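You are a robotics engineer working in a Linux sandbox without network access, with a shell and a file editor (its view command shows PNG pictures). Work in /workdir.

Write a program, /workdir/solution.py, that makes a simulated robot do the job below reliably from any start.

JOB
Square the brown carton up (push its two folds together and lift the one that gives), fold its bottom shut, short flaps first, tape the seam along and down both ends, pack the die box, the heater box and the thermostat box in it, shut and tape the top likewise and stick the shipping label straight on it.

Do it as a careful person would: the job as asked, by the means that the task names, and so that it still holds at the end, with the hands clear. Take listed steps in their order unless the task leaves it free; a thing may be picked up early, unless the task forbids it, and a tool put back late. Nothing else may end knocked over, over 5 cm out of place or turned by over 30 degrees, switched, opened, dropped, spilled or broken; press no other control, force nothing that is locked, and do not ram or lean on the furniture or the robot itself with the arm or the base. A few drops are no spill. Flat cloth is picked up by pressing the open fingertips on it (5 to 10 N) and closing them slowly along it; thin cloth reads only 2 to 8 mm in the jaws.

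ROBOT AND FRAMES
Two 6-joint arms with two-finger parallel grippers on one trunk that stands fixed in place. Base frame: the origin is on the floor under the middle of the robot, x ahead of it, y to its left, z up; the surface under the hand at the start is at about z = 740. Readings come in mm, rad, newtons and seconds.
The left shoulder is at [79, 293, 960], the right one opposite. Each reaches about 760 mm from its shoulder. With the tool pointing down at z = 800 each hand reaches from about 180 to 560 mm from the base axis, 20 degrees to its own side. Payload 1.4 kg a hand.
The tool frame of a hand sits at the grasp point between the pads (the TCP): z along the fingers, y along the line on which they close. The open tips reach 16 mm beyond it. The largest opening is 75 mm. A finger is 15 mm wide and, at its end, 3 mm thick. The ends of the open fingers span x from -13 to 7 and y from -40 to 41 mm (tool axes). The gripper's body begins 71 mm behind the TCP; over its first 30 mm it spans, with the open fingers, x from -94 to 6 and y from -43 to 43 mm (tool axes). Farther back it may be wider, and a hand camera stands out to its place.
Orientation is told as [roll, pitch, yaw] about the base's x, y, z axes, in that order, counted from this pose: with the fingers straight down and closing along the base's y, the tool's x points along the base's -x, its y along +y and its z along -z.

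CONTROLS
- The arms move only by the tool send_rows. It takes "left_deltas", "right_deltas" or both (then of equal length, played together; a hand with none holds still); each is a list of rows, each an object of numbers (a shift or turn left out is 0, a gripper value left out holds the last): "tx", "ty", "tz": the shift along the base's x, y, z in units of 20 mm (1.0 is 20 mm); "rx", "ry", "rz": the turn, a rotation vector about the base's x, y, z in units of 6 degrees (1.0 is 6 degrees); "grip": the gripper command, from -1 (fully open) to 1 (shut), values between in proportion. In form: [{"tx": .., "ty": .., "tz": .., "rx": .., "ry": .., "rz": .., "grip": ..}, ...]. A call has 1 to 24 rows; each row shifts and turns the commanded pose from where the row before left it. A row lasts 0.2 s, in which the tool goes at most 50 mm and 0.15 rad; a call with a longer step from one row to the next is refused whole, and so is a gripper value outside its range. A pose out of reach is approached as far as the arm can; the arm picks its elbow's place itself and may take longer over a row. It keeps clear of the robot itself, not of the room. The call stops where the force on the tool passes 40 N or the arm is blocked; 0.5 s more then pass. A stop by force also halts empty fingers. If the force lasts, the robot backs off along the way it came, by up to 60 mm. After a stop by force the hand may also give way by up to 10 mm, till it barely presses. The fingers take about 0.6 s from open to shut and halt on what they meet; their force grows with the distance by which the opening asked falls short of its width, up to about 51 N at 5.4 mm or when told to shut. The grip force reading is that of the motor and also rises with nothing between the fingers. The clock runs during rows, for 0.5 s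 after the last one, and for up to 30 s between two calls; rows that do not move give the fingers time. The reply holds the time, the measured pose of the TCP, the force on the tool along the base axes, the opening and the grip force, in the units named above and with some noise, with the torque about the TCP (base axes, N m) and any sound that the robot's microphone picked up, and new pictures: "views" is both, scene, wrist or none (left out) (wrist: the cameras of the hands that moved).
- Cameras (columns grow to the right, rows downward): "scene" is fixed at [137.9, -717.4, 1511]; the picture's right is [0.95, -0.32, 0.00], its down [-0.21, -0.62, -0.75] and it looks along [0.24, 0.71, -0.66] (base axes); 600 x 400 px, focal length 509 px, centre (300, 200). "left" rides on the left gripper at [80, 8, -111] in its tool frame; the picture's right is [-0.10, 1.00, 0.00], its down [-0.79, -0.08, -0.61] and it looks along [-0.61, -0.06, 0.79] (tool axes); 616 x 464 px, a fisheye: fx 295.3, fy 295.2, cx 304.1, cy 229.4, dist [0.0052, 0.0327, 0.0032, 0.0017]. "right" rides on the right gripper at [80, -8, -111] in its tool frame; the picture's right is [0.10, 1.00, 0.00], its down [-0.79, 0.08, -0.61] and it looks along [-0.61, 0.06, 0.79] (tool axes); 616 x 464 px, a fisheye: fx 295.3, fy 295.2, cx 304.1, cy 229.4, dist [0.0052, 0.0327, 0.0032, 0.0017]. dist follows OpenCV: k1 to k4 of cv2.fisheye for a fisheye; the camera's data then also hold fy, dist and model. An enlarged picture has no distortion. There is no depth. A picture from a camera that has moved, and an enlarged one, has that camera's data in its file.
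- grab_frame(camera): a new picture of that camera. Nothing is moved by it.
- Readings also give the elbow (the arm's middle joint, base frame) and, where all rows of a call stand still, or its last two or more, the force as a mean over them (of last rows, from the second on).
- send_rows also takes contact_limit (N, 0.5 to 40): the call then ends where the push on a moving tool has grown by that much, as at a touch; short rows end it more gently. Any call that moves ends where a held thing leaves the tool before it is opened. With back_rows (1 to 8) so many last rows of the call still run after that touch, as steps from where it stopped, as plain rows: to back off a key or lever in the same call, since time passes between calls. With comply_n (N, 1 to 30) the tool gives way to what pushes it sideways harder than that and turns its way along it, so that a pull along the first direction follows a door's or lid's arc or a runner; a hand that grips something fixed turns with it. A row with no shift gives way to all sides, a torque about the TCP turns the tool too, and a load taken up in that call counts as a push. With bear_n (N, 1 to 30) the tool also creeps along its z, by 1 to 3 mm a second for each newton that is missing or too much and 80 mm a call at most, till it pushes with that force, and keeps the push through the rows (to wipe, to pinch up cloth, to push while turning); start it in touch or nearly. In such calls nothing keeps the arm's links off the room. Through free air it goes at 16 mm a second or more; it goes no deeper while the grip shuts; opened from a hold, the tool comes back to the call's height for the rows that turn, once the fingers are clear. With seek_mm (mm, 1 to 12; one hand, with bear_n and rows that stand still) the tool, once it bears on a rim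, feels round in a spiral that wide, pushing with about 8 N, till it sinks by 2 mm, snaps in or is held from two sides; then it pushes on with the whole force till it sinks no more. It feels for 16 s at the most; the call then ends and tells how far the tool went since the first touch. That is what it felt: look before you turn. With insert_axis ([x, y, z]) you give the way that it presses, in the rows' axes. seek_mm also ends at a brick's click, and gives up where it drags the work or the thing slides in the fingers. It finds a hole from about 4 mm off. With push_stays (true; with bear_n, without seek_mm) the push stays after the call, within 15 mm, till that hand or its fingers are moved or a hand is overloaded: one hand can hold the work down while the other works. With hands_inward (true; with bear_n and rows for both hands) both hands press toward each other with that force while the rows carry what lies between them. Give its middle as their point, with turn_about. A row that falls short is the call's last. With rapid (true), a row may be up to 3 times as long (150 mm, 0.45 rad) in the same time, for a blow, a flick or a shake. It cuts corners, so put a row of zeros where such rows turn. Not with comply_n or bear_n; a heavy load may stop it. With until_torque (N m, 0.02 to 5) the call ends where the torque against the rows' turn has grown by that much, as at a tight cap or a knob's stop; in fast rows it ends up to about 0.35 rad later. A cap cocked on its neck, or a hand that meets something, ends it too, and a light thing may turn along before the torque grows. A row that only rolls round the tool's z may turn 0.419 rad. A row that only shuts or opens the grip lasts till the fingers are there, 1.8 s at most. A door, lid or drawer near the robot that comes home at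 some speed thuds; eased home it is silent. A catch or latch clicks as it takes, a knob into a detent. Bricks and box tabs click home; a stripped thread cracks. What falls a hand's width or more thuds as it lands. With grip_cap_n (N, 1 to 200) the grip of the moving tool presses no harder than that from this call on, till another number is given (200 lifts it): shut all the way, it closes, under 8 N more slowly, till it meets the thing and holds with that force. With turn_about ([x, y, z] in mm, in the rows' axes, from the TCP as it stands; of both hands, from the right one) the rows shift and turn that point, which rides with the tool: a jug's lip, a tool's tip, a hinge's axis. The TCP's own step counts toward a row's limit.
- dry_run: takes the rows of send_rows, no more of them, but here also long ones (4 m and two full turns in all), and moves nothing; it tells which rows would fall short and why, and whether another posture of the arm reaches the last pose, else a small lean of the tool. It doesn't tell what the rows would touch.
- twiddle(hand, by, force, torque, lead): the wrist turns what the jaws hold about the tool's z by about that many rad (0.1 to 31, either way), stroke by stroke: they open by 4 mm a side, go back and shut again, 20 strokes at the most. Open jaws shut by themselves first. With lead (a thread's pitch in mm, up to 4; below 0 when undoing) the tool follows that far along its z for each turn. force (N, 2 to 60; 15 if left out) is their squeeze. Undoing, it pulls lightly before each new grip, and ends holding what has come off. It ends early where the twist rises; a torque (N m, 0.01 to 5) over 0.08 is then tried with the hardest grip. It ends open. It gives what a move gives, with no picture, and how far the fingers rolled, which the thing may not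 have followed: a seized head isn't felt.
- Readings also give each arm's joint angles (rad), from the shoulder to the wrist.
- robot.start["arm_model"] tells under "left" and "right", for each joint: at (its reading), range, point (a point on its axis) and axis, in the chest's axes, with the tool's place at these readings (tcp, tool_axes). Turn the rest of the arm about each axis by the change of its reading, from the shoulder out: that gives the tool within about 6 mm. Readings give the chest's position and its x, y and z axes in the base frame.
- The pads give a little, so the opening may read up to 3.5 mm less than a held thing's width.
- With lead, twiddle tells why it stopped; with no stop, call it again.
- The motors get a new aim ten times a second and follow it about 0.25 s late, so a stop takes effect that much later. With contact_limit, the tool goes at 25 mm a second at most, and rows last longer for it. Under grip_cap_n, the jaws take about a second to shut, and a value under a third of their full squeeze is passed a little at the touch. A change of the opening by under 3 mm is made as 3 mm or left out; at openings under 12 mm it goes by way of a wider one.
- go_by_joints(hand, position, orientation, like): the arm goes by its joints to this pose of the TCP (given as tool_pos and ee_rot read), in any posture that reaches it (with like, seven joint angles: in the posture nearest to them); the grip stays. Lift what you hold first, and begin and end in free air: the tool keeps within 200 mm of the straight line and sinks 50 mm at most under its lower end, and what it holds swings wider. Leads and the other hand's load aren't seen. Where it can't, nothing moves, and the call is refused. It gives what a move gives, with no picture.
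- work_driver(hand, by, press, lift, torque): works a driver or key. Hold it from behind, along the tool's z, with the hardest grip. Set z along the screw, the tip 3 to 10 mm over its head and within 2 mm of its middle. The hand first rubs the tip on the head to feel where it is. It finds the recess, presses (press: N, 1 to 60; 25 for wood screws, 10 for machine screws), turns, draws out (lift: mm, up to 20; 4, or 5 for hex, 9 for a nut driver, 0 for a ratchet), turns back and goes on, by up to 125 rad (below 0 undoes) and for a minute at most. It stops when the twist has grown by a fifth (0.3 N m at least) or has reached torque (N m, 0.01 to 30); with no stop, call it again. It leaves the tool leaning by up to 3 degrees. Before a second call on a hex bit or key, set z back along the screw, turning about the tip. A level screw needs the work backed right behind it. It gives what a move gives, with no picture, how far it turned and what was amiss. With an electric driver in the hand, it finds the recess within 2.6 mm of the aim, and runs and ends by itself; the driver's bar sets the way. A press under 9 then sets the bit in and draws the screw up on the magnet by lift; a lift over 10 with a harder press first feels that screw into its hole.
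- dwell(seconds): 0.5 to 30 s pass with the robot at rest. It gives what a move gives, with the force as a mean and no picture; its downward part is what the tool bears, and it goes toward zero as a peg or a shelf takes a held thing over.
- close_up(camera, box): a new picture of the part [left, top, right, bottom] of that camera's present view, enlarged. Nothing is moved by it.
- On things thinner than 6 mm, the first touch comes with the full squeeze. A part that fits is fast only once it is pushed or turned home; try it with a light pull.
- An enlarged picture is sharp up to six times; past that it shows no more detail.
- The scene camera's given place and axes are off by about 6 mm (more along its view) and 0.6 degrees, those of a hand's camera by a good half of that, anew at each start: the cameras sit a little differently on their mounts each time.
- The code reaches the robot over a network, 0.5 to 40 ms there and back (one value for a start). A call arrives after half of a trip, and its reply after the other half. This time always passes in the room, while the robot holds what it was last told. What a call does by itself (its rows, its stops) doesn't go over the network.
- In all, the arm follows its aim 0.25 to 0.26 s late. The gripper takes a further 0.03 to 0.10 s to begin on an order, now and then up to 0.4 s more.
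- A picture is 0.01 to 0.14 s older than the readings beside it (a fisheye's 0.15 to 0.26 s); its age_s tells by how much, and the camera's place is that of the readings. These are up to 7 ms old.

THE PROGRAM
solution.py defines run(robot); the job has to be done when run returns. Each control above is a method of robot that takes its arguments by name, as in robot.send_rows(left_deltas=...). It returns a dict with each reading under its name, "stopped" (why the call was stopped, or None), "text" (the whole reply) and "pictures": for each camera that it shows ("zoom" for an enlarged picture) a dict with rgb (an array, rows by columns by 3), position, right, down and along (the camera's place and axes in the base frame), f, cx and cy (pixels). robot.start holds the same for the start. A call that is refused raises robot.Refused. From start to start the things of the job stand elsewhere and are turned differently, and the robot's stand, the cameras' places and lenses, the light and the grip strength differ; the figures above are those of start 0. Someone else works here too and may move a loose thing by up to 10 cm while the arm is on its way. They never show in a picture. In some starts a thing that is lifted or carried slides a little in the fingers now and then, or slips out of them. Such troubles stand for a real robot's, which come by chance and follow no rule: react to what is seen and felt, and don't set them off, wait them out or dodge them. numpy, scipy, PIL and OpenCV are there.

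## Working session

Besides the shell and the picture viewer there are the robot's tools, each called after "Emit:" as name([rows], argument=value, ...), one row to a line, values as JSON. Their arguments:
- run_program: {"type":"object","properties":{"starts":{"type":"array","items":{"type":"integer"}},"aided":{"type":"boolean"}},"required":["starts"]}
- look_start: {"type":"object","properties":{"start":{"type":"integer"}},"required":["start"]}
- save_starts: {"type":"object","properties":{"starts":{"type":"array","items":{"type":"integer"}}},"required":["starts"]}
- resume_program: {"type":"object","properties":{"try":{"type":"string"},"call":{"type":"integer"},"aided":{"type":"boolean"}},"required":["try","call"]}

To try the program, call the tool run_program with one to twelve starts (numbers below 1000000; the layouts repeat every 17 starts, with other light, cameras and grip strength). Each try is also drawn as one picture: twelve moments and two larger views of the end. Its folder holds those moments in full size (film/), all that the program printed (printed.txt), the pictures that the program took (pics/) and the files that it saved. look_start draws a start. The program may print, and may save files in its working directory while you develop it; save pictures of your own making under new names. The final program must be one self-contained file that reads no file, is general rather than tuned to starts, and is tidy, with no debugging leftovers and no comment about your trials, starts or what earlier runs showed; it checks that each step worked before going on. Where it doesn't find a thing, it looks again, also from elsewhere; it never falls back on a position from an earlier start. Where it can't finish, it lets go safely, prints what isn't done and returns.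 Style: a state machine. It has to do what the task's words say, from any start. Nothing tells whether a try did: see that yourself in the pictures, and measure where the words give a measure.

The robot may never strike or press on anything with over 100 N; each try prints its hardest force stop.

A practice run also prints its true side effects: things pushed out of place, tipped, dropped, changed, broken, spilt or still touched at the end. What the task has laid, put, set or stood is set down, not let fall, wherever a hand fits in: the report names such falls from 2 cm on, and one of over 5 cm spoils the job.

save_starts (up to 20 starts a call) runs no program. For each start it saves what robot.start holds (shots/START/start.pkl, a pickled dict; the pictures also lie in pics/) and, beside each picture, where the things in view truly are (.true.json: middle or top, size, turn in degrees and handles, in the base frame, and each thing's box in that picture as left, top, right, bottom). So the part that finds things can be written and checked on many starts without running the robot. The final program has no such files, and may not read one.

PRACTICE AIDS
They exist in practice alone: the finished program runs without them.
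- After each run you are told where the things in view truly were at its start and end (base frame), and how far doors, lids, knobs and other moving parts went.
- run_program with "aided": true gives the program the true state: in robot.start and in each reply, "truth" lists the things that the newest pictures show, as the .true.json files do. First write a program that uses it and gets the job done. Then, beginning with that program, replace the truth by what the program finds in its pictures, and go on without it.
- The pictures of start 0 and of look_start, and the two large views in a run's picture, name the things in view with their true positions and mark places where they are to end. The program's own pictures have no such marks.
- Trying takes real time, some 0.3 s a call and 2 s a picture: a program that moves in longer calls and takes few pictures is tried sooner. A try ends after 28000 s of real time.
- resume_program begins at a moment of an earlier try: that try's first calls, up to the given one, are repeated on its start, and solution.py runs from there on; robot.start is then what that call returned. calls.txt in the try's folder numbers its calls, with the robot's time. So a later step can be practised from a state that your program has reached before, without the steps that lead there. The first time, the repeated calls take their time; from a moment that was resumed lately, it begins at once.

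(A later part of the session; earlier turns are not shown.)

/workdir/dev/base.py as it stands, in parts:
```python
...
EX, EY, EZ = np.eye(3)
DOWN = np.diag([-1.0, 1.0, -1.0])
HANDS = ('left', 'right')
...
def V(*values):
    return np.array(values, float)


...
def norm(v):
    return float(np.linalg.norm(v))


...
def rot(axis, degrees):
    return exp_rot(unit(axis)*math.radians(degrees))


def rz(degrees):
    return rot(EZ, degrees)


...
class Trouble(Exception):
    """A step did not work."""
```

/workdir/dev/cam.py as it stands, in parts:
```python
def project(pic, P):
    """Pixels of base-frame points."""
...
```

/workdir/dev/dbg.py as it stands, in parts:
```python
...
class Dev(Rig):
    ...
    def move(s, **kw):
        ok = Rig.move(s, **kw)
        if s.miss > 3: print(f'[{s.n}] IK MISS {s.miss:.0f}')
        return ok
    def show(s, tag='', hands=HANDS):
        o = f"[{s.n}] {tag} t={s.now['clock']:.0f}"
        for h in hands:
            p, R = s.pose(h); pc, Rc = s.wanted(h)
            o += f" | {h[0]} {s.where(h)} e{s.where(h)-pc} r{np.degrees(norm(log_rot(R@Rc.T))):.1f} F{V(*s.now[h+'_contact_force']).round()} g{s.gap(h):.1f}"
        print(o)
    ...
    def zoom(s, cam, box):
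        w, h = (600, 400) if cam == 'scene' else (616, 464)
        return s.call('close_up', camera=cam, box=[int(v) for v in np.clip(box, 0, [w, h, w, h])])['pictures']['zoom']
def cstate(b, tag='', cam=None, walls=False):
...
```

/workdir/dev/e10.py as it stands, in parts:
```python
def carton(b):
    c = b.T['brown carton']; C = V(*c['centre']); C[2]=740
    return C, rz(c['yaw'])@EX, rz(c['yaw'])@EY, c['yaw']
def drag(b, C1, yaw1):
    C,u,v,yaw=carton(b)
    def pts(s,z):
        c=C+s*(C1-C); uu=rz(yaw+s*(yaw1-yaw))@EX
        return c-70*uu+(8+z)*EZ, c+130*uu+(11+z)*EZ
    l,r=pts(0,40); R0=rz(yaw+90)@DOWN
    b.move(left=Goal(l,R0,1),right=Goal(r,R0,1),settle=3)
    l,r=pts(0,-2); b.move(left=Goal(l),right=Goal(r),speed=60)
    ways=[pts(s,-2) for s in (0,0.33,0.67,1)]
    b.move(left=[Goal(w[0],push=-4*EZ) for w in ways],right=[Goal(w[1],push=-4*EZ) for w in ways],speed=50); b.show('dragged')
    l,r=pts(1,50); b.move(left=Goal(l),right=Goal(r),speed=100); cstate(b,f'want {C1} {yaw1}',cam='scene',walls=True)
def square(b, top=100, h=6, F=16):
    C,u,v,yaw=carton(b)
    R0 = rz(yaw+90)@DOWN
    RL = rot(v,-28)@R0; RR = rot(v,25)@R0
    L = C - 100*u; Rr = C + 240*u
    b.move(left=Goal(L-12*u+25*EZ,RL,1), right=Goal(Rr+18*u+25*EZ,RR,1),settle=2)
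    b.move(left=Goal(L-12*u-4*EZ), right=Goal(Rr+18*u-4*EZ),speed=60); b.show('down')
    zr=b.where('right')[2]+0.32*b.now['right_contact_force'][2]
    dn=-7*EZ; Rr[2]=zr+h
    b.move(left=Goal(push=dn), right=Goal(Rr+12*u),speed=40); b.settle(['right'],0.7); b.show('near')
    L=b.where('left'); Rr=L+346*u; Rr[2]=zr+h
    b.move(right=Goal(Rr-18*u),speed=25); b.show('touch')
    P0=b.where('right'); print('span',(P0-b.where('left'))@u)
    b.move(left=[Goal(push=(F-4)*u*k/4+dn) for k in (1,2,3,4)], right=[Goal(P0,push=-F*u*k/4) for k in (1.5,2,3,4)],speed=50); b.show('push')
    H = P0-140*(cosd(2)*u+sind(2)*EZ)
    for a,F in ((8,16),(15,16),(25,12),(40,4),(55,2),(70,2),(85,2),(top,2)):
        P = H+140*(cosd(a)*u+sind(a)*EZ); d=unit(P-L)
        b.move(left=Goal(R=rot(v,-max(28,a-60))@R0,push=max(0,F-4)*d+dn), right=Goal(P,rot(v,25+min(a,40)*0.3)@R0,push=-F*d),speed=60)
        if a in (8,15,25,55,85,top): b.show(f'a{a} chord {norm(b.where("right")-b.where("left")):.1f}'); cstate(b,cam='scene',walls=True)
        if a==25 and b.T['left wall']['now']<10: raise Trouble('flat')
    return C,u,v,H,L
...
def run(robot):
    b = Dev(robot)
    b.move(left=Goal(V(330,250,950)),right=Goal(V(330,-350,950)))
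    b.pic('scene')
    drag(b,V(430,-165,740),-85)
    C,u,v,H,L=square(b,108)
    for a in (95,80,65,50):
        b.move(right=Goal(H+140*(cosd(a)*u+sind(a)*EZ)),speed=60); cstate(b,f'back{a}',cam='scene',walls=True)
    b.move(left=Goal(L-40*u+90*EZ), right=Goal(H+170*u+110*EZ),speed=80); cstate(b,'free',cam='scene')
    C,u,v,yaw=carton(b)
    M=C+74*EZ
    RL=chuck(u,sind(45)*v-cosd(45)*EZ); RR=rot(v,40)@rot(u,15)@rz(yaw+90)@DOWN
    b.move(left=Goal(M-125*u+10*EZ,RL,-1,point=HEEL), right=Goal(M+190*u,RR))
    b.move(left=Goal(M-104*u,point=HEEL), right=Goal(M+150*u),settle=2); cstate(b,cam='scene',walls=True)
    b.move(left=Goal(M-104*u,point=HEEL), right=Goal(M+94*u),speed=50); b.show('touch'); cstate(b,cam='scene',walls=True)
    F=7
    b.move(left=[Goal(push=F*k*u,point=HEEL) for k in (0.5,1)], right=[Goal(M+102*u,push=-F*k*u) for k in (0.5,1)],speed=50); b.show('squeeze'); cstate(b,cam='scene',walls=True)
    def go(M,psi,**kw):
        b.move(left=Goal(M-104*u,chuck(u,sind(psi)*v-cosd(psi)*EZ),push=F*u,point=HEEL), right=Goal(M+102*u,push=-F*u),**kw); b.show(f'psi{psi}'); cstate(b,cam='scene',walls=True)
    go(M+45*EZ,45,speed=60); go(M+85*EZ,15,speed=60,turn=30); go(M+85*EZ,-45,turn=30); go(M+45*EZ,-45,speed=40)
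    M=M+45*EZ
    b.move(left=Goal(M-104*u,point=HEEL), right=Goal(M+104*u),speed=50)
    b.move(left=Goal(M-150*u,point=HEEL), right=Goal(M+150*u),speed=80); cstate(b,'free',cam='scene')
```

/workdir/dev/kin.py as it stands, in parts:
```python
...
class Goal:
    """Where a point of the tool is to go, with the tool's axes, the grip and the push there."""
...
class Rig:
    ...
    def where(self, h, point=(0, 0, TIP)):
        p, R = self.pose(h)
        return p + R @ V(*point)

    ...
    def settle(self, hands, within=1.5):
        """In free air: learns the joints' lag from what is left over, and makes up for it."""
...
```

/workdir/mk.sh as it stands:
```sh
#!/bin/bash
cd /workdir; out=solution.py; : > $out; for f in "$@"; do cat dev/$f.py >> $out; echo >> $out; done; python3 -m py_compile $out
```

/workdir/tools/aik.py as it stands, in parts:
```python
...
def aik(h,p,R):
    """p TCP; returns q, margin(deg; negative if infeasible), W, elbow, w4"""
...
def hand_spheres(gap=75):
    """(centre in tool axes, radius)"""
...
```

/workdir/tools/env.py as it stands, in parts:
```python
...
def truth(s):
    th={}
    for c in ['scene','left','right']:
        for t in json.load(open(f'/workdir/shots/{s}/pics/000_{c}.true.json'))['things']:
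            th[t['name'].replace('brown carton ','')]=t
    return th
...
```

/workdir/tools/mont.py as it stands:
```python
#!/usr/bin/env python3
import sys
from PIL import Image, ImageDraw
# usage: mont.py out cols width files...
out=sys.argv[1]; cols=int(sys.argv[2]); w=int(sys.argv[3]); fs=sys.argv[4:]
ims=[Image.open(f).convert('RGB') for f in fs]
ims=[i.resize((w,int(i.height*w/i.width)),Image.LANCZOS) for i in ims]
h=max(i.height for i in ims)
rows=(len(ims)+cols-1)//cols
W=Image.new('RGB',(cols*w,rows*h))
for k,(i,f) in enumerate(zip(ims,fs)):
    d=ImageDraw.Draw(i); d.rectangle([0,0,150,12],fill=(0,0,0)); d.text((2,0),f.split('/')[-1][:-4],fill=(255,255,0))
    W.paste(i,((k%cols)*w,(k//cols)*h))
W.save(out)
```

```bash
cd /workdir
cat > /tmp/a.py <<'E'
exec(open('/workdir/tools/aik.py').read())
import glob,re
def boxdist(P,t):
    d=(P-V(*t['centre']))@rz(t['yaw']); e=np.abs(d)-V(*t['size'])/2
    return np.linalg.norm(np.maximum(e,0),axis=1)+np.minimum(e.max(1),0)
C0,r=hand_spheres(0)
for s in range(17):
    T=truth(s)
    if 'brown carton' in T: c=T['brown carton']; C=V(*c['centre']); yaw=c['yaw']
    else: print(s,'no carton',list(T)); continue
    C[2]=740; u=rz(yaw)@EX; v=rz(yaw)@EY; o=''
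    for off in (-25,0,25):
        R=rot(v,-28)@rz(yaw+90)@DOWN; p=C-110*u+off*v+2*EZ-16*R[:,2]
        P=p+C0@R.T
        d=min((float((boxdist(P,T[n])-r).min()),n[:3]) for n in ('die box','heater box','thermostat box','label feeder') if n in T)
        R2=rot(v,25)@rz(yaw+90)@DOWN; p2=C+255*u+off*v+2*EZ-16*R2[:,2]
        g=float((boxdist(p2+C0@R2.T,T['red tape gun'])-r).min()) if 'red tape gun' in T else 99
        o+=f' | {d[0]:4.0f} {d[1]} m{aik("left",p,R)[1].min():4.0f} gun{g:4.0f} m{aik("right",p2,R2)[1].min():4.0f}'
    print(f'{s:2d}',C[:2],yaw,o)
E
python3 /tmp/a.py
```

```text
 0 [ 304. -127.] -30.0  |   34 hea m -13 gun  20 m -48 |   14 hea m -10 gun  45 m -61 |    4 hea m  -7 gun  55 m -75
1 no carton ['die box', 'inside', 'heater box', 'thermostat box', 'shipping label', 'left bottom flap', 'front bottom flap', 'back bottom flap', 'left wall', 'back wall', 'label feeder', 'left top flap', 'front top flap', 'back top flap']
 2 [430. -14.] -98.0  |   25 hea m  53 gun  10 m  60 |   15 die m  48 gun   7 m  57 |   -1 die m  40 gun   6 m  53
 3 [ 361. -120.] -126.0  |   17 die m  19 gun  48 m  13 |   39 die m -17 gun  27 m  18 |   58 lab m -42 gun   6 m  24
 4 [420. -60.] -78.0  |   13 die m  62 gun -33 m  30 |    7 lab m  66 gun -35 m  25 |  -15 lab m  65 gun -35 m  18
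 5 [ 368. -143.] -84.0  |   -8 die m  66 gun  99 m  36 |   17 die m  68 gun  99 m  33 |   15 the m  67 gun  99 m  29
 6 [443. -40.] -69.0  |   -7 die m  57 gun  99 m -15 |  -12 die m  63 gun  99 m -37 |  -12 die m  67 gun  99 m -60
 7 [395. -84.] -103.0  |   31 lab m  54 gun  99 m  49 |   26 lab m  48 gun  99 m  55 |   22 lab m  37 gun  99 m  56
 8 [ 412. -149.] -93.0  |    5 die m  56 gun  99 m  40 |   -1 die m  47 gun  99 m  36 |    1 die m  37 gun  99 m  32
 9 [ 420. -150.] -98.0  |   -8 lab m  46 gun  99 m  45 |   -9 lab m  34 gun  99 m  41 |   -8 lab m  19 gun  99 m  38
10 [368. -74.] -63.0  |   25 die m  40 gun  11 m  17 |   27 die m  43 gun  18 m  11 |   17 the m  46 gun  27 m -18
11 no carton ['die box', 'inside', 'heater box', 'thermostat box', 'shipping label', 'back wall', 'back bottom flap', 'label feeder', 'back top flap', 'left wall', 'front bottom flap', 'front top flap', 'left bottom flap', 'left top flap', 'red tape gun', 'leaflet']
12 [390. -30.] -90.0  |    8 die m  62 gun  99 m  54 |   -1 die m  62 gun  99 m  50 |  -12 die m  61 gun  99 m  47
13 [ 409. -108.] -75.0  |   12 die m  62 gun  99 m  22 |   11 die m  67 gun  99 m  16 |   10 die m  68 gun  99 m   3
14 no carton ['die box', 'inside', 'heater box', 'thermostat box', 'shipping label', 'front bottom flap', 'left bottom flap', 'back bottom flap', 'left wall', 'back wall', 'front top flap', 'left top flap', 'back top flap', 'label feeder', 'leaflet']
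15 [337. -79.] -123.0  |   56 the m  40 gun  99 m   6 |   70 the m  34 gun  99 m  12 |   73 the m  21 gun  99 m  18
16 [ 350. -191.] -90.0  |   -6 the m  68 gun  99 m  37 |   -7 the m  63 gun  99 m  35 |   -2 the m  56 gun  99 m  32
```

```bash
cd /workdir; python3 - <<'E'
s=open('dev/e10.py').read()
i=s.index('def drag'); j=s.index('def square')
s=s[:i]+'''def drag(b, C1, yaw1):
    C,u,v,yaw=carton(b)
    def pts(s,out,z):
        c=C+s*(C1-C); y=yaw+s*(yaw1-yaw); uu=rz(y)@EX; R=rz(y+90)@rot(EY,-10)@DOWN
        return Goal(c-(104+out)*uu+z[0]*EZ,R,1), Goal(c+(244+out)*uu+z[1]*EZ,R,1)
    def go(ps,**kw): b.move(left=[p[0] for p in ps],right=[p[1] for p in ps],**kw)
    go([pts(0,12,(80,80)),pts(0,12,(25,25))],settle=2)
    go([pts(0,12,(-4,-4))],speed=60); b.show('down')
    z=[b.where(h)[2]+0.32*b.now[h+'_contact_force'][2]-740+k for h,k in zip(HANDS,(2,3))]
    go([pts(0,12,z),pts(0,-10,z)],speed=40); b.show('squeezed')
    go([pts(s,-10,z) for s in (0.33,0.67,1)],speed=50); b.show('dragged')
    go([pts(1,10,z),pts(1,12,(40,40))],speed=60); cstate(b,f'want {C1} {yaw1}',cam='scene',walls=True)
'''+s[j:]
s=s.replace("drag(b,V(430,-165,740),-85)","drag(b,V(415,-180,740),-85)")
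s=s.replace("    b.move(left=[Goal(push=(F-4)","    if (P0-b.where('left'))@u<333: raise Trouble('over')\n    b.move(left=[Goal(push=(F-4)")
open('dev/e10.py','w').write(s)
E
./mk.sh base kin cam dbg e10
```

```text
(no output)
```

Emit:
run_program(starts=[8], aided=true)

```text
start 8: the program crashed; ended at 28 s after 28 calls; force stops 0; side effects: sc carton right is still touched; sc carton back is still touched; sc carton left is still touched; picture: runs/021_start8/film.png
truly, at the start (base frame, mm): brown carton middle [412.0, -149.0, 742.0], turned -93.0 degrees; die box middle [450.0, 51.0, 760.0], turned 145.0 degrees; brown carton inside top [367.0, -146.0, 813.0], turned -93.0 degrees; heater box middle [411.0, 180.0, 758.0], turned 82.0 degrees; thermostat box middle [645.0, 18.0, 759.0], turned 116.0 degrees; shipping label middle [587.0, 185.0, 815.0], turned -90.0 degrees; brown carton left bottom flap middle [331.0, -114.0, 748.0], turned to 0.0 degrees (shut 90.0, open 0.0); brown carton front bottom flap middle [326.0, -144.0, 742.0], turned to 0.0 degrees (shut 90.0, open 0.0); brown carton left wall middle [413.0, -119.0, 748.0], turned to 2.0 degrees (shut 90.0, open 0.0); brown carton back bottom flap middle [318.0, -284.0, 751.0], turned to 0.0 degrees (shut 90.0, open 0.0); brown carton left top flap middle [496.0, -124.0, 748.0], turned to 0.0 degrees (shut 90.0, open 0.0); brown carton back wall middle [404.0, -289.0, 751.0], turned to 178.0 degrees (shut 90.0, open 0.0); brown carton front top flap middle [498.0, -154.0, 742.0], turned to 0.0 degrees (shut 90.0, open 0.0); brown carton back top flap middle [490.0, -293.0, 751.0], turned to 0.0 degrees (shut 90.0, open 0.0); label feeder middle [613.0, 185.0, 777.0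], turned -90.0 degrees
truly, at the end (base frame, mm): brown carton middle [409.0, -136.0, 756.0], turned -86.0 degrees; die box middle [450.0, 50.0, 760.0], turned 145.0 degrees; brown carton inside top [364.0, -129.0, 827.0], turned -86.0 degrees; heater box middle [411.0, 180.0, 758.0], turned 82.0 degrees; thermostat box middle [645.0, 18.0, 759.0], turned 116.0 degrees; shipping label middle [587.0, 185.0, 815.0], turned -90.0 degrees; brown carton left wall middle [407.0, -106.0, 758.0], turned to 2.1 degrees (shut 90.0, open 0.0); brown carton right wall middle [421.0, -304.0, 783.0], turned to 2.1 degrees (shut 90.0, open 0.0); brown carton left top flap middle [489.0, -100.0, 758.0], turned to 0.0 degrees (shut 90.0, open 0.0); brown carton back wall middle [419.0, -273.0, 785.0], turned to 177.9 degrees (shut 90.0, open 0.0); brown carton right bottom flap middle [339.0, -310.0, 783.0], turned to -0.0 degrees (shut 90.0, open 0.0); brown carton left bottom flap middle [325.0, -112.0, 758.0], turned to 0.0 degrees (shut 90.0, open 0.0); brown carton front top flap middle [495.0, -130.0, 756.0], turned to 0.0 degrees (shut 90.0, open 0.0); brown carton back top flap middle [505.0, -267.0, 785.0], turned to 0.0 degrees (shut 90.0, open 0.0); brown carton back bottom flap middle [333.0, -279.0, 785.0], turned to 0.0 degrees (shut 90.0, open 0.0); brown carton front bottom flap middle [323.0, -142.0, 756.0], turned to 0.0 degrees (shut 90.0, open 0.0)
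truly, parts that move: brown carton left bottom flap turns from 90 (shut) to 0 (open) degrees: 0 at the start, 0 to 0 on the way, 0 at the end; brown carton front bottom flap turns from 90 (shut) to 0 (open) degrees: 0 at the start, 0 to 0 on the way, 0 at the end; brown carton left wall turns from 90 (shut) to 0 (open) degrees: 2 at the start, 2 to 2.1 on the way, 2.1 at the end; brown carton back bottom flap turns from 90 (shut) to 0 (open) degrees: 0 at the start, 0 to 0 on the way, 0 at the end; brown carton left top flap turns from 90 (shut) to 0 (open) degrees: 0 at the start, 0 to 0 on the way, 0 at the end; brown carton back wall turns from 90 (shut) to 0 (open) degrees: 178 at the start, 177.9 to 178 on the way, 177.9 at the end; brown carton front top flap turns from 90 (shut) to 0 (open) degrees: 0 at the start, 0 to 0 on the way, 0 at the end; brown carton back top flap turns from 90 (shut) to 0 (open) degrees: 0 at the start, 0 to 0 on the way, 0 at the end
[7] down t=8 | l [419.1 -33.3 741.9] e[ 1.  -0.1  5.9] r0.4 F[-0.  1.  8.] g0.0 | r [ 399.8 -404.1  739.9] e[1.2 0.6 3.9] r0.3 F[-1. -1.  7.] g0.0
[8] squeezed t=10 | l [418.4 -51.5 747.6] e[1.5 3.6 1. ] r0.8 F[-3.  4. -0.] g0.0 | r [ 402.5 -385.3  744.8] e[ 2.8 -2.6 -0.3] r0.6 F[ 2. -2. -1.] g0.0
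[9] dragged t=11 | l [409.4 -84.9 751. ] e[2.6 1.5 4.4] r0.7 F[-4.  5.  0.] g0.0 | r [ 432.3 -412.1  746.3] e[-3.1  1.   1.3] r0.5 F[-3.  0.  0.] g0.0
[11] want [ 415. -180.  740.] -85 C[411.0, -157.0, 742.0] yaw-87.0 tilt0 kw=178 lw=2
[16] down t=18 | l [406.9 -46.5 743. ] e[ 1.7 -1.3  7. ] r0.7 F[-0.  1.  3.] g0.0 | r [ 426.1 -414.9  741.1] e[ 1.6 -0.2  5.1] r0.6 F[ 0. -0.  4.] g0.0
[20] near t=21 | l [407.1 -44.2 740.5] e[2.  0.9 4.5] r0.9 F[-4.  2. 14.] g0.0 | r [ 426.2 -408.6  747.4] e[ 2.1  0.1 -1. ] r0.4 F[ 1. -1.  0.] g0.0
[21] touch t=24 | l [407.  -44.2 740.3] e[1.9 0.9 4.3] r0.8 F[-4.  3. 14.] g0.0 | r [ 428.9 -378.   750. ] e[ 4.6 -6.2  1.6] r1.5 F[ 3. -4. -0.] g0.0
span 334.4629722917463
[22] push t=25 | l [406.4 -49.2 742.2] e[ 1.3 -4.   6.2] r1.0 F[-6. 14. 14.] g0.0 | r [ 426.  -373.   751.3] e[-2.9  5.   1.3] r0.9 F[ -2. -13.   0.] g0.0
[23] a8 chord 324.7 t=26 | l [406.5 -49.3 742.6] e[ 1.4 -4.2  6.6] r0.9 F[-5. 15. 14.] g0.0 | r [ 426.3 -372.8  763.4] e[-2.6  4.  -1.2] r0.6 F[  0. -14.  -0.] g0.0
[24]  C[409.0, -137.0, 745.0] yaw-86.0 tilt2 kw=178 lw=2
[25] a15 chord 324.9 t=27 | l [406.3 -49.1 743.1] e[ 1.1 -4.   7.1] r0.8 F[-2. 13.  9.] g0.0 | r [ 426.7 -371.3  780.1] e[-2.   2.  -1.3] r0.7 F[  0. -13.  -1.] g0.0
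[26]  C[409.0, -137.0, 750.0] yaw-86.0 tilt5 kw=178 lw=2
[27] a25 chord 327.1 t=28 | l [405.8 -48.3 742.9] e[ 0.7 -3.1  6.9] r0.7 F[-3. 10. 12.] g0.0 | r [ 427.3 -369.7  800.1] e[-1.  -4.7 -4.2] r1.6 F[  0. -12.   0.] g0.0
[28]  C[409.0, -136.0, 756.0] yaw-86.0 tilt8 kw=178 lw=2
Traceback (most recent call last):
  File "solution.py", line 398, in run
    C,u,v,H,L=square(b,108)
              ~~~~~~^^^^^^^
  File "solution.py", line 388, in square
    if a==25 and b.T['left wall']['now']<10: raise Trouble('flat')
                                             ^^^^^^^^^^^^^^^^^^^^^
<run_path>.Trouble: flat
```

```bash
cd /workdir; head -28 runs/021_start8/printed.txt
```

```text
[7] down t=8 | l [419.1 -33.3 741.9] e[ 1.  -0.1  5.9] r0.4 F[-0.  1.  8.] g0.0 | r [ 399.8 -404.1  739.9] e[1.2 0.6 3.9] r0.3 F[-1. -1.  7.] g0.0
[8] squeezed t=10 | l [418.4 -51.5 747.6] e[1.5 3.6 1. ] r0.8 F[-3.  4. -0.] g0.0 | r [ 402.5 -385.3  744.8] e[ 2.8 -2.6 -0.3] r0.6 F[ 2. -2. -1.] g0.0
[9] dragged t=11 | l [409.4 -84.9 751. ] e[2.6 1.5 4.4] r0.7 F[-4.  5.  0.] g0.0 | r [ 432.3 -412.1  746.3] e[-3.1  1.   1.3] r0.5 F[-3.  0.  0.] g0.0
[11] want [ 415. -180.  740.] -85 C[411.0, -157.0, 742.0] yaw-87.0 tilt0 kw=178 lw=2
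[16] down t=18 | l [406.9 -46.5 743. ] e[ 1.7 -1.3  7. ] r0.7 F[-0.  1.  3.] g0.0 | r [ 426.1 -414.9  741.1] e[ 1.6 -0.2  5.1] r0.6 F[ 0. -0.  4.] g0.0
[20] near t=21 | l [407.1 -44.2 740.5] e[2.  0.9 4.5] r0.9 F[-4.  2. 14.] g0.0 | r [ 426.2 -408.6  747.4] e[ 2.1  0.1 -1. ] r0.4 F[ 1. -1.  0.] g0.0
[21] touch t=24 | l [407.  -44.2 740.3] e[1.9 0.9 4.3] r0.8 F[-4.  3. 14.] g0.0 | r [ 428.9 -378.   750. ] e[ 4.6 -6.2  1.6] r1.5 F[ 3. -4. -0.] g0.0
span 334.4629722917463
[22] push t=25 | l [406.4 -49.2 742.2] e[ 1.3 -4.   6.2] r1.0 F[-6. 14. 14.] g0.0 | r [ 426.  -373.   751.3] e[-2.9  5.   1.3] r0.9 F[ -2. -13.   0.] g0.0
[23] a8 chord 324.7 t=26 | l [406.5 -49.3 742.6] e[ 1.4 -4.2  6.6] r0.9 F[-5. 15. 14.] g0.0 | r [ 426.3 -372.8  763.4] e[-2.6  4.  -1.2] r0.6 F[  0. -14.  -0.] g0.0
[24]  C[409.0, -137.0, 745.0] yaw-86.0 tilt2 kw=178 lw=2
[25] a15 chord 324.9 t=27 | l [406.3 -49.1 743.1] e[ 1.1 -4.   7.1] r0.8 F[-2. 13.  9.] g0.0 | r [ 426.7 -371.3  780.1] e[-2.   2.  -1.3] r0.7 F[  0. -13.  -1.] g0.0
[26]  C[409.0, -137.0, 750.0] yaw-86.0 tilt5 kw=178 lw=2
[27] a25 chord 327.1 t=28 | l [405.8 -48.3 742.9] e[ 0.7 -3.1  6.9] r0.7 F[-3. 10. 12.] g0.0 | r [ 427.3 -369.7  800.1] e[-1.  -4.7 -4.2] r1.6 F[  0. -12.   0.] g0.0
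[28]  C[409.0, -136.0, 756.0] yaw-86.0 tilt8 kw=178 lw=2
Traceback (most recent call last):
  File "solution.py", line 398, in run
    C,u,v,H,L=square(b,108)
              ~~~~~~^^^^^^^
  File "solution.py", line 388, in square
    if a==25 and b.T['left wall']['now']<10: raise Trouble('flat')
                                             ^^^^^^^^^^^^^^^^^^^^^
<run_path>.Trouble: flat
```

```bash
cd /workdir; cat > dev/e12.py <<'E'
def tipzoom(b,h,half=45):
    pic=b.pic(h); uv=project(pic,b.where(h)); b.zoom(h,[uv[0]-half,uv[1]-half*0.75,uv[0]+half,uv[1]+half*0.75])
def run(robot):
    b = Dev(robot); b.show()
    tipzoom(b,'left'); tipzoom(b,'right')
E
./mk.sh base kin cam dbg e12
```

```text
(no output)
```

Emit:
resume_program(try="021_start8", call=22)

```text
start 8: the program ran to its end; ended at 25 s after 4 calls; force stops 0; side effects: sc carton right is still touched; sc carton back is still touched; sc carton left is still touched; sc dies is still touched; picture: runs/022_start8/film.png
truly, at the start (base frame, mm): brown carton middle [412.0, -149.0, 742.0], turned -93.0 degrees; die box middle [450.0, 51.0, 760.0], turned 145.0 degrees; brown carton inside top [367.0, -146.0, 813.0], turned -93.0 degrees; heater box middle [411.0, 180.0, 758.0], turned 82.0 degrees; thermostat box middle [645.0, 18.0, 759.0], turned 116.0 degrees; shipping label middle [587.0, 185.0, 815.0], turned -90.0 degrees; brown carton left bottom flap middle [331.0, -114.0, 748.0], turned to 0.0 degrees (shut 90.0, open 0.0); brown carton front bottom flap middle [326.0, -144.0, 742.0], turned to 0.0 degrees (shut 90.0, open 0.0); brown carton left wall middle [413.0, -119.0, 748.0], turned to 2.0 degrees (shut 90.0, open 0.0); brown carton back bottom flap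 middle [318.0, -284.0, 751.0], turned to 0.0 degrees (shut 90.0, open 0.0); brown carton left top flap middle [496.0, -124.0, 748.0], turned to 0.0 degrees (shut 90.0, open 0.0); brown carton back wall middle [404.0, -289.0, 751.0], turned to 178.0 degrees (shut 90.0, open 0.0); brown carton front top flap middle [498.0, -154.0, 742.0], turned to 0.0 degrees (shut 90.0, open 0.0); brown carton back top flap middle [490.0, -293.0, 751.0], turned to 0.0 degrees (shut 90.0, open 0.0); label feeder middle [613.0, 185.0, 777.0], turned -90.0 degrees
truly, at the end (base frame, mm): brown carton middle [409.0, -137.0, 742.0], turned -86.0 degrees; die box middle [450.0, 50.0, 760.0], turned 145.0 degrees; brown carton inside top [365.0, -140.0, 814.0], turned -86.0 degrees; heater box middle [411.0, 180.0, 758.0], turned 82.0 degrees; thermostat box middle [645.0, 18.0, 759.0], turned 116.0 degrees; shipping label middle [587.0, 185.0, 815.0], turned -90.0 degrees; brown carton right wall middle [421.0, -307.0, 746.0], turned to 2.0 degrees (shut 90.0, open 0.0); brown carton left wall middle [407.0, -107.0, 748.0], turned to 2.0 degrees (shut 90.0, open 0.0); brown carton left top flap middle [489.0, -101.0, 748.0], turned to 0.0 degrees (shut 90.0, open 0.0); brown carton back wall middle [419.0, -277.0, 752.0], turned to 178.0 degrees (shut 90.0, open 0.0); brown carton right bottom flap middle [339.0, -312.0, 746.0], turned to -0.0 degrees (shut 90.0, open 0.0); brown carton left bottom flap middle [325.0, -113.0, 748.0], turned to 0.0 degrees (shut 90.0, open 0.0); brown carton front top flap middle [495.0, -131.0, 742.0], turned to 0.0 degrees (shut 90.0, open 0.0); brown carton back top flap middle [505.0, -270.0, 752.0], turned to 0.0 degrees (shut 90.0, open 0.0);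 brown carton back bottom flap middle [333.0, -283.0, 752.0], turned to 0.0 degrees (shut 90.0, open 0.0); brown carton front bottom flap middle [323.0, -143.0, 742.0], turned to 0.0 degrees (shut 90.0, open 0.0)
truly, parts that move: brown carton left bottom flap turns from 90 (shut) to 0 (open) degrees: 0 at the start, 0 to 0 on the way, 0 at the end; brown carton front bottom flap turns from 90 (shut) to 0 (open) degrees: 0 at the start, 0 to 0 on the way, 0 at the end; brown carton left wall turns from 90 (shut) to 0 (open) degrees: 2 at the start, 2 to 2 on the way, 2 at the end; brown carton back bottom flap turns from 90 (shut) to 0 (open) degrees: 0 at the start, 0 to 0 on the way, 0 at the end; brown carton left top flap turns from 90 (shut) to 0 (open) degrees: 0 at the start, 0 to 0 on the way, 0 at the end; brown carton back wall turns from 90 (shut) to 0 (open) degrees: 178 at the start, 178 to 178 on the way, 178 at the end; brown carton front top flap turns from 90 (shut) to 0 (open) degrees: 0 at the start, 0 to 0 on the way, 0 at the end; brown carton back top flap turns from 90 (shut) to 0 (open) degrees: 0 at the start, 0 to 0 on the way, 0 at the end
[0]  t=25 | l [406.2 -49.1 742.4] e[ 0. -0. -0.] r0.0 F[-6. 15. 14.] g0.0 | r [ 426.2 -373.   751.3] e[ 0. -0.  0.] r0.0 F[ -2. -13.   0.] g0.0
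```

```bash
cd /workdir; python3 tools/mont.py /tmp/m.png 2 700 runs/022_start8/pics/*zoom.png
```

```text
(no output)
```

View /tmp/m.png

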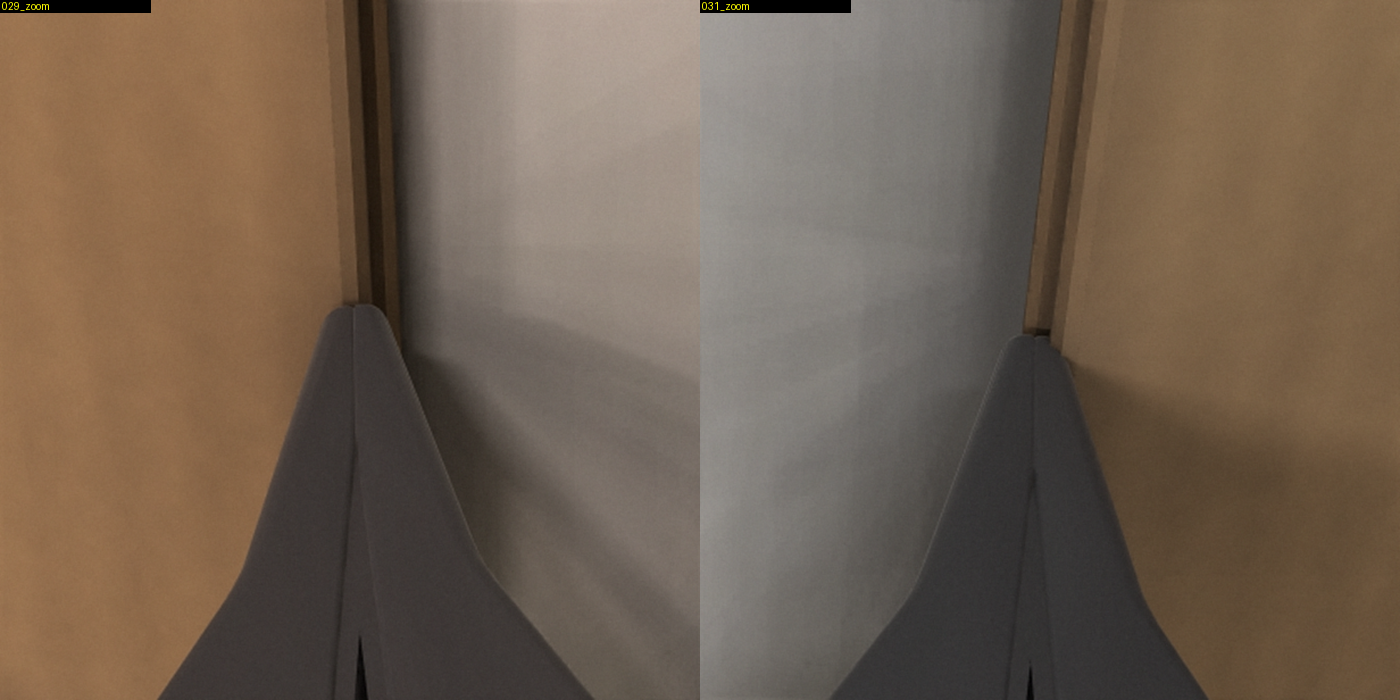

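```bash
cd /workdir; cat > dev/e12.py <<'E'
CAM={'left':V(80,8,-111),'right':V(80,-8,-111)}
def run(robot):
    b = Dev(robot); b.show()
    C=V(411,-157,740); u=rz(-87)@EX; v=rz(-87)@EY
    R=rz(3)@rot(EY,-62)@DOWN
    L=C-100*u-50*v; Rr=C+240*u-50*v
    b.move(left=Goal(L+140*EZ),right=Goal(Rr+140*EZ))
    b.move(right=Goal(Rr-85*v+8*u+100*EZ,R,point=CAM['right']))
    b.move(right=Goal(Rr-85*v+8*u+36*EZ,R,point=CAM['right']),speed=60); b.show()
    for h,P in (('right',Rr+9*EZ),):
        pic=b.pic(h); uv=project(pic,P); half=45; b.zoom(h,[uv[0]-half,uv[1]-half*0.75,uv[0]+half,uv[1]+half*0.75])
    b.move(right=Goal(Rr-85*v+8*u+150*EZ,R,point=CAM['right']),left=Goal(V(330,250,950)))
    b.move(right=Goal(L-85*v-8*u+150*EZ,rz(25)@R,point=CAM['right']))
    b.move(right=Goal(L-85*v-8*u+75*EZ,point=CAM['right']),speed=60); b.show()
    for h,P in (('right',L+4*EZ),):
        pic=b.pic(h); uv=project(pic,P); half=45; b.zoom(h,[uv[0]-half,uv[1]-half*0.75,uv[0]+half,uv[1]+half*0.75])
E
./mk.sh base kin cam dbg e12
```

```text
(no output)
```

Emit:
resume_program(try="021_start8", call=11)

```text
start 8: the program crashed; ended at 25 s after 10 calls; force stops 0; side effects: none; picture: runs/023_start8/film.png
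truly, at the start (base frame, mm): brown carton middle [412.0, -149.0, 742.0], turned -93.0 degrees; die box middle [450.0, 51.0, 760.0], turned 145.0 degrees; brown carton inside top [367.0, -146.0, 813.0], turned -93.0 degrees; heater box middle [411.0, 180.0, 758.0], turned 82.0 degrees; thermostat box middle [645.0, 18.0, 759.0], turned 116.0 degrees; shipping label middle [587.0, 185.0, 815.0], turned -90.0 degrees; brown carton left bottom flap middle [331.0, -114.0, 748.0], turned to 0.0 degrees (shut 90.0, open 0.0); brown carton front bottom flap middle [326.0, -144.0, 742.0], turned to 0.0 degrees (shut 90.0, open 0.0); brown carton left wall middle [413.0, -119.0, 748.0], turned to 2.0 degrees (shut 90.0, open 0.0); brown carton back bottom flap middle [318.0, -284.0, 751.0], turned to 0.0 degrees (shut 90.0, open 0.0); brown carton left top flap middle [496.0, -124.0, 748.0], turned to 0.0 degrees (shut 90.0, open 0.0); brown carton back wall middle [404.0, -289.0, 751.0], turned to 178.0 degrees (shut 90.0, open 0.0); brown carton front top flap middle [498.0, -154.0, 742.0], turned to 0.0 degrees (shut 90.0, open 0.0); brown carton back top flap middle [490.0, -293.0, 751.0], turned to 0.0 degrees (shut 90.0, open 0.0); label feeder middle [613.0, 185.0, 777.0], turned -90.0 degrees
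truly, at the end (base frame, mm): brown carton middle [411.0, -157.0, 742.0], turned -87.0 degrees; die box middle [450.0, 51.0, 760.0], turned 145.0 degrees; brown carton inside top [367.0, -160.0, 813.0], turned -87.0 degrees; heater box middle [411.0, 180.0, 758.0], turned 82.0 degrees; thermostat box middle [645.0, 18.0, 759.0], turned 116.0 degrees; shipping label middle [587.0, 185.0, 815.0], turned -90.0 degrees; brown carton left wall middle [410.0, -127.0, 748.0], turned to 2.0 degrees (shut 90.0, open 0.0); brown carton left bottom flap middle [328.0, -131.0, 748.0], turned to 0.0 degrees (shut 90.0, open 0.0); brown carton left top flap middle [492.0, -123.0, 748.0], turned to 0.0 degrees (shut 90.0, open 0.0); brown carton front bottom flap middle [325.0, -162.0, 742.0], turned to 0.0 degrees (shut 90.0, open 0.0); brown carton front top flap middle [498.0, -153.0, 742.0], turned to 0.0 degrees (shut 90.0, open 0.0); label feeder middle [613.0, 185.0, 777.0], turned -90.0 degrees; brown carton back wall middle [418.0, -297.0, 751.0], turned to 178.0 degrees (shut 90.0, open 0.0); brown carton back bottom flap middle [332.0, -301.0, 751.0], turned to 0.0 degrees (shut 90.0, open 0.0); brown carton back top flap middle [505.0, -293.0, 751.0], turned to 0.0 degrees (shut 90.0, open 0.0); brown carton right wall middle [420.0, -327.0, 744.0], turned to 2.0 degrees (shut 90.0, open 0.0)
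truly, parts that move: brown carton left bottom flap turns from 90 (shut) to 0 (open) degrees: 0 at the start, 0 to 0 on the way, 0 at the end; brown carton front bottom flap turns from 90 (shut) to 0 (open) degrees: 0 at the start, 0 to 0 on the way, 0 at the end; brown carton left wall turns from 90 (shut) to 0 (open) degrees: 2 at the start, 2 to 2 on the way, 2 at the end; brown carton back bottom flap turns from 90 (shut) to 0 (open) degrees: 0 at the start, 0 to 0 on the way, 0 at the end; brown carton left top flap turns from 90 (shut) to 0 (open) degrees: 0 at the start, 0 to 0 on the way, 0 at the end; brown carton back wall turns from 90 (shut) to 0 (open) degrees: 178 at the start, 178 to 178 on the way, 178 at the end; brown carton front top flap turns from 90 (shut) to 0 (open) degrees: 0 at the start, 0 to 0 on the way, 0 at the end; brown carton back top flap turns from 90 (shut) to 0 (open) degrees: 0 at the start, 0 to 0 on the way, 0 at the end
[0]  t=13 | l [403.3 -61.7 775.3] e[ 0. -0.  0.] r0.0 F[-1.  1. -2.] g0.0 | r [ 433.3 -432.7  777.8] e[ 0. -0.  0.] r0.0 F[-0.  0. -1.] g0.0
[3]  t=18 | l [365.4 -62.9 899.8] e[ 9.5 -3.1 19.8] r1.7 F[ 0. -1. -0.] g0.0 | r [ 438.8 -398.   793.7] e[ 0.6 -2.1  6.7] r0.8 F[-0.  0.  1.] g0.0
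[8]  t=25 | l [334.6 251.1 973.2] e[ 4.6  1.1 23.2] r1.1 F[ 2. -0.  2.] g0.0 | r [399.3  17.7 835.7] e[ 0.3 -3.5  9.7] r1.0 F[0. 0. 2.] g0.0
Traceback (most recent call last):
  File "solution.py", line 368, in run
    pic=b.pic(h); uv=project(pic,P); half=45; b.zoom(h,[uv[0]-half,uv[1]-half*0.75,uv[0]+half,uv[1]+half*0.75])
                                              ~~~~~~^^^^^^^^^^^^^^^^^^^^^^^^^^^^^^^^^^^^^^^^^^^^^^^^^^^^^^^^^^^
  File "solution.py", line 341, in zoom
    return s.call('close_up', camera=cam, box=[int(v) for v in np.clip(box, 0, [w, h, w, h])])['pictures']['zoom']
           ~~~~~~^^^^^^^^^^^^^^^^^^^^^^^^^^^^^^^^^^^^^^^^^^^^^^^^^^^^^^^^^^^^^^^^^^^^^^^^^^^^^
  File "solution.py", line 322, in call
    r = Rig.call(s, name, **kw); s.note(r)
  File "solution.py", line 164, in call
    reply = getattr(self.robot, name)(**arguments)
Refused: the box must be [left, top, right, bottom]
```

```bash
cd /workdir; python3 tools/mont.py /tmp/m.png 2 700 runs/023_start8/pics/*zoom.png
```

```text
(no output)
```

View /tmp/m.png

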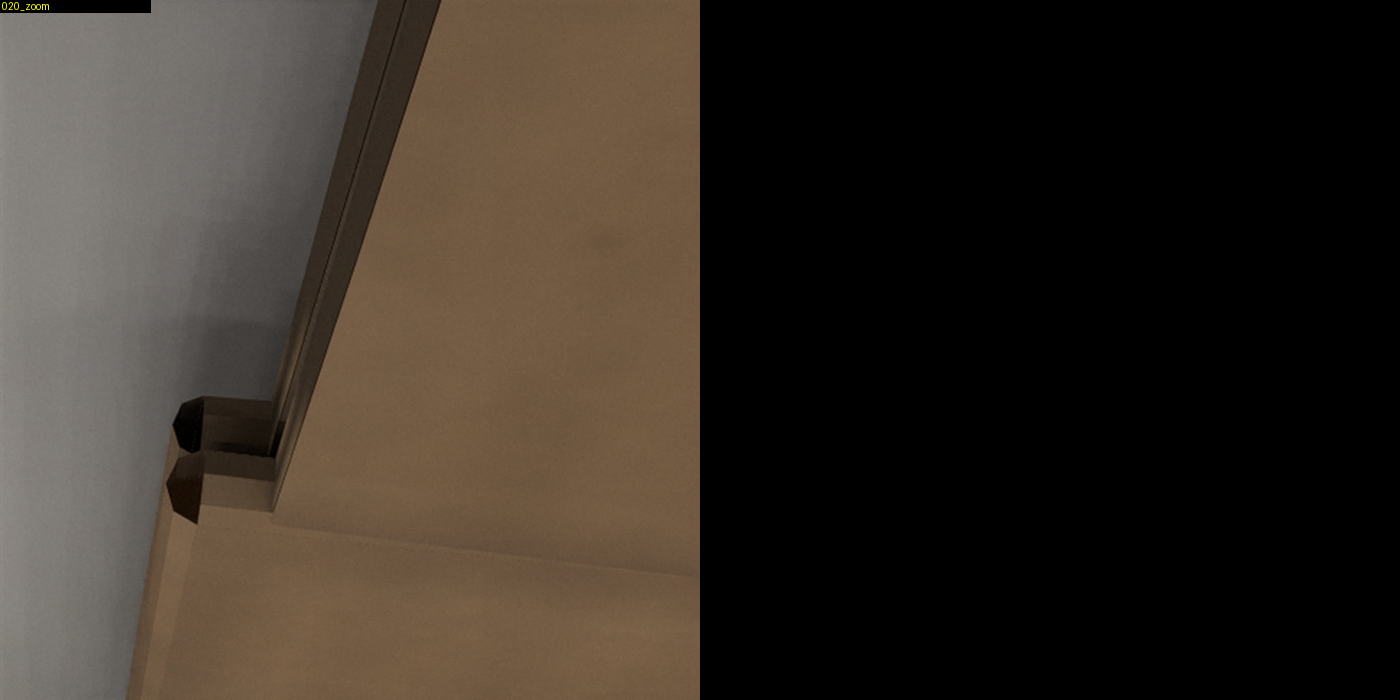

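```bash
cd /workdir; cat > dev/e11.py <<'E'
def run(robot):
    b = Dev(robot)
    b.move(left=Goal(V(330,250,950)),right=Goal(V(330,-350,950)))
    b.pic('scene')
    c = b.T['brown carton']; C = V(*c['centre']); C[2]=740; u = rz(c['yaw'])@EX; v = rz(c['yaw'])@EY; C=C-15*v
    R0 = rz(c['yaw']+90)@DOWN
    RL = rot(v,-28)@R0; RR = rot(v,28)@R0
    L = C - 100*u; Rr = C + 240*u
    b.move(left=Goal(L-6*u+90*EZ,RL,1),right=Goal(Rr+18*u+90*EZ,RR,1))
    b.move(left=Goal(L-8*u+25*EZ), right=Goal(Rr+18*u+25*EZ),settle=2)
    b.move(left=Goal(L-8*u-4*EZ), right=Goal(Rr+18*u-4*EZ),speed=60); b.show('down')
    zl,zr=[b.where(h)[2]+0.32*b.now[h+'_contact_force'][2] for h in HANDS]
    dn=-6*EZ
    b.move(left=Goal(push=dn),speed=40); L=b.where('left')
    for h,F in ((9,16),(7.5,16),(6,16),(4.5,16),(3,16),(1.5,16),(6,21),(4.5,21),(3,21)):
        Rr=L+346*u; Rr[2]=zr+h
        b.move(right=Goal(Rr+6*u),speed=40); b.settle(['right'],0.6); z1=b.where('right')[2]-zr
        b.move(right=Goal(Rr-18*u),speed=30); P0=b.where('right'); s0=(P0-b.where('left'))@u
        if s0<331: print(h,'over',s0); b.move(right=Goal(Rr+6*u),speed=40); continue
        b.move(left=[Goal(push=(F-4)*u*k/4+dn) for k in (1,2,3,4)], right=[Goal(P0,push=-F*u*k/4) for k in (1.5,2,3,4)],speed=50)
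        P1=b.where('right'); s1=(P1-b.where('left'))@u
        if s1<310: b.show('slipped'); break
        b.move(right=Goal(P0+20*EZ-2*u,push=-F*u+1*EZ),speed=30); b.pic('scene')
        th=b.T['left wall']['now'] if 'left wall' in b.T else 0
        print(f'h {h} F {F} z_free {z1:.1f} z_touch {P0[2]-zr:.1f} z_push {P1[2]-zr:.1f} left z {b.where("left")[2]-zl:.1f} span {s0:.1f} {s1:.1f} chord {norm(b.where("right")-b.where("left")):.1f} F {b.now["right_contact_force"]}',end=' '); cstate(b,walls=True)
        b.move(right=Goal(P0,push=-3*u),left=Goal(push=dn),speed=40)
        b.move(right=Goal(P0+12*u),speed=40)
        if th>4: cstate(b,'after',cam='scene',walls=True)
    b.show()
E
./mk.sh base kin cam dbg e11
```

```text
(no output)
```

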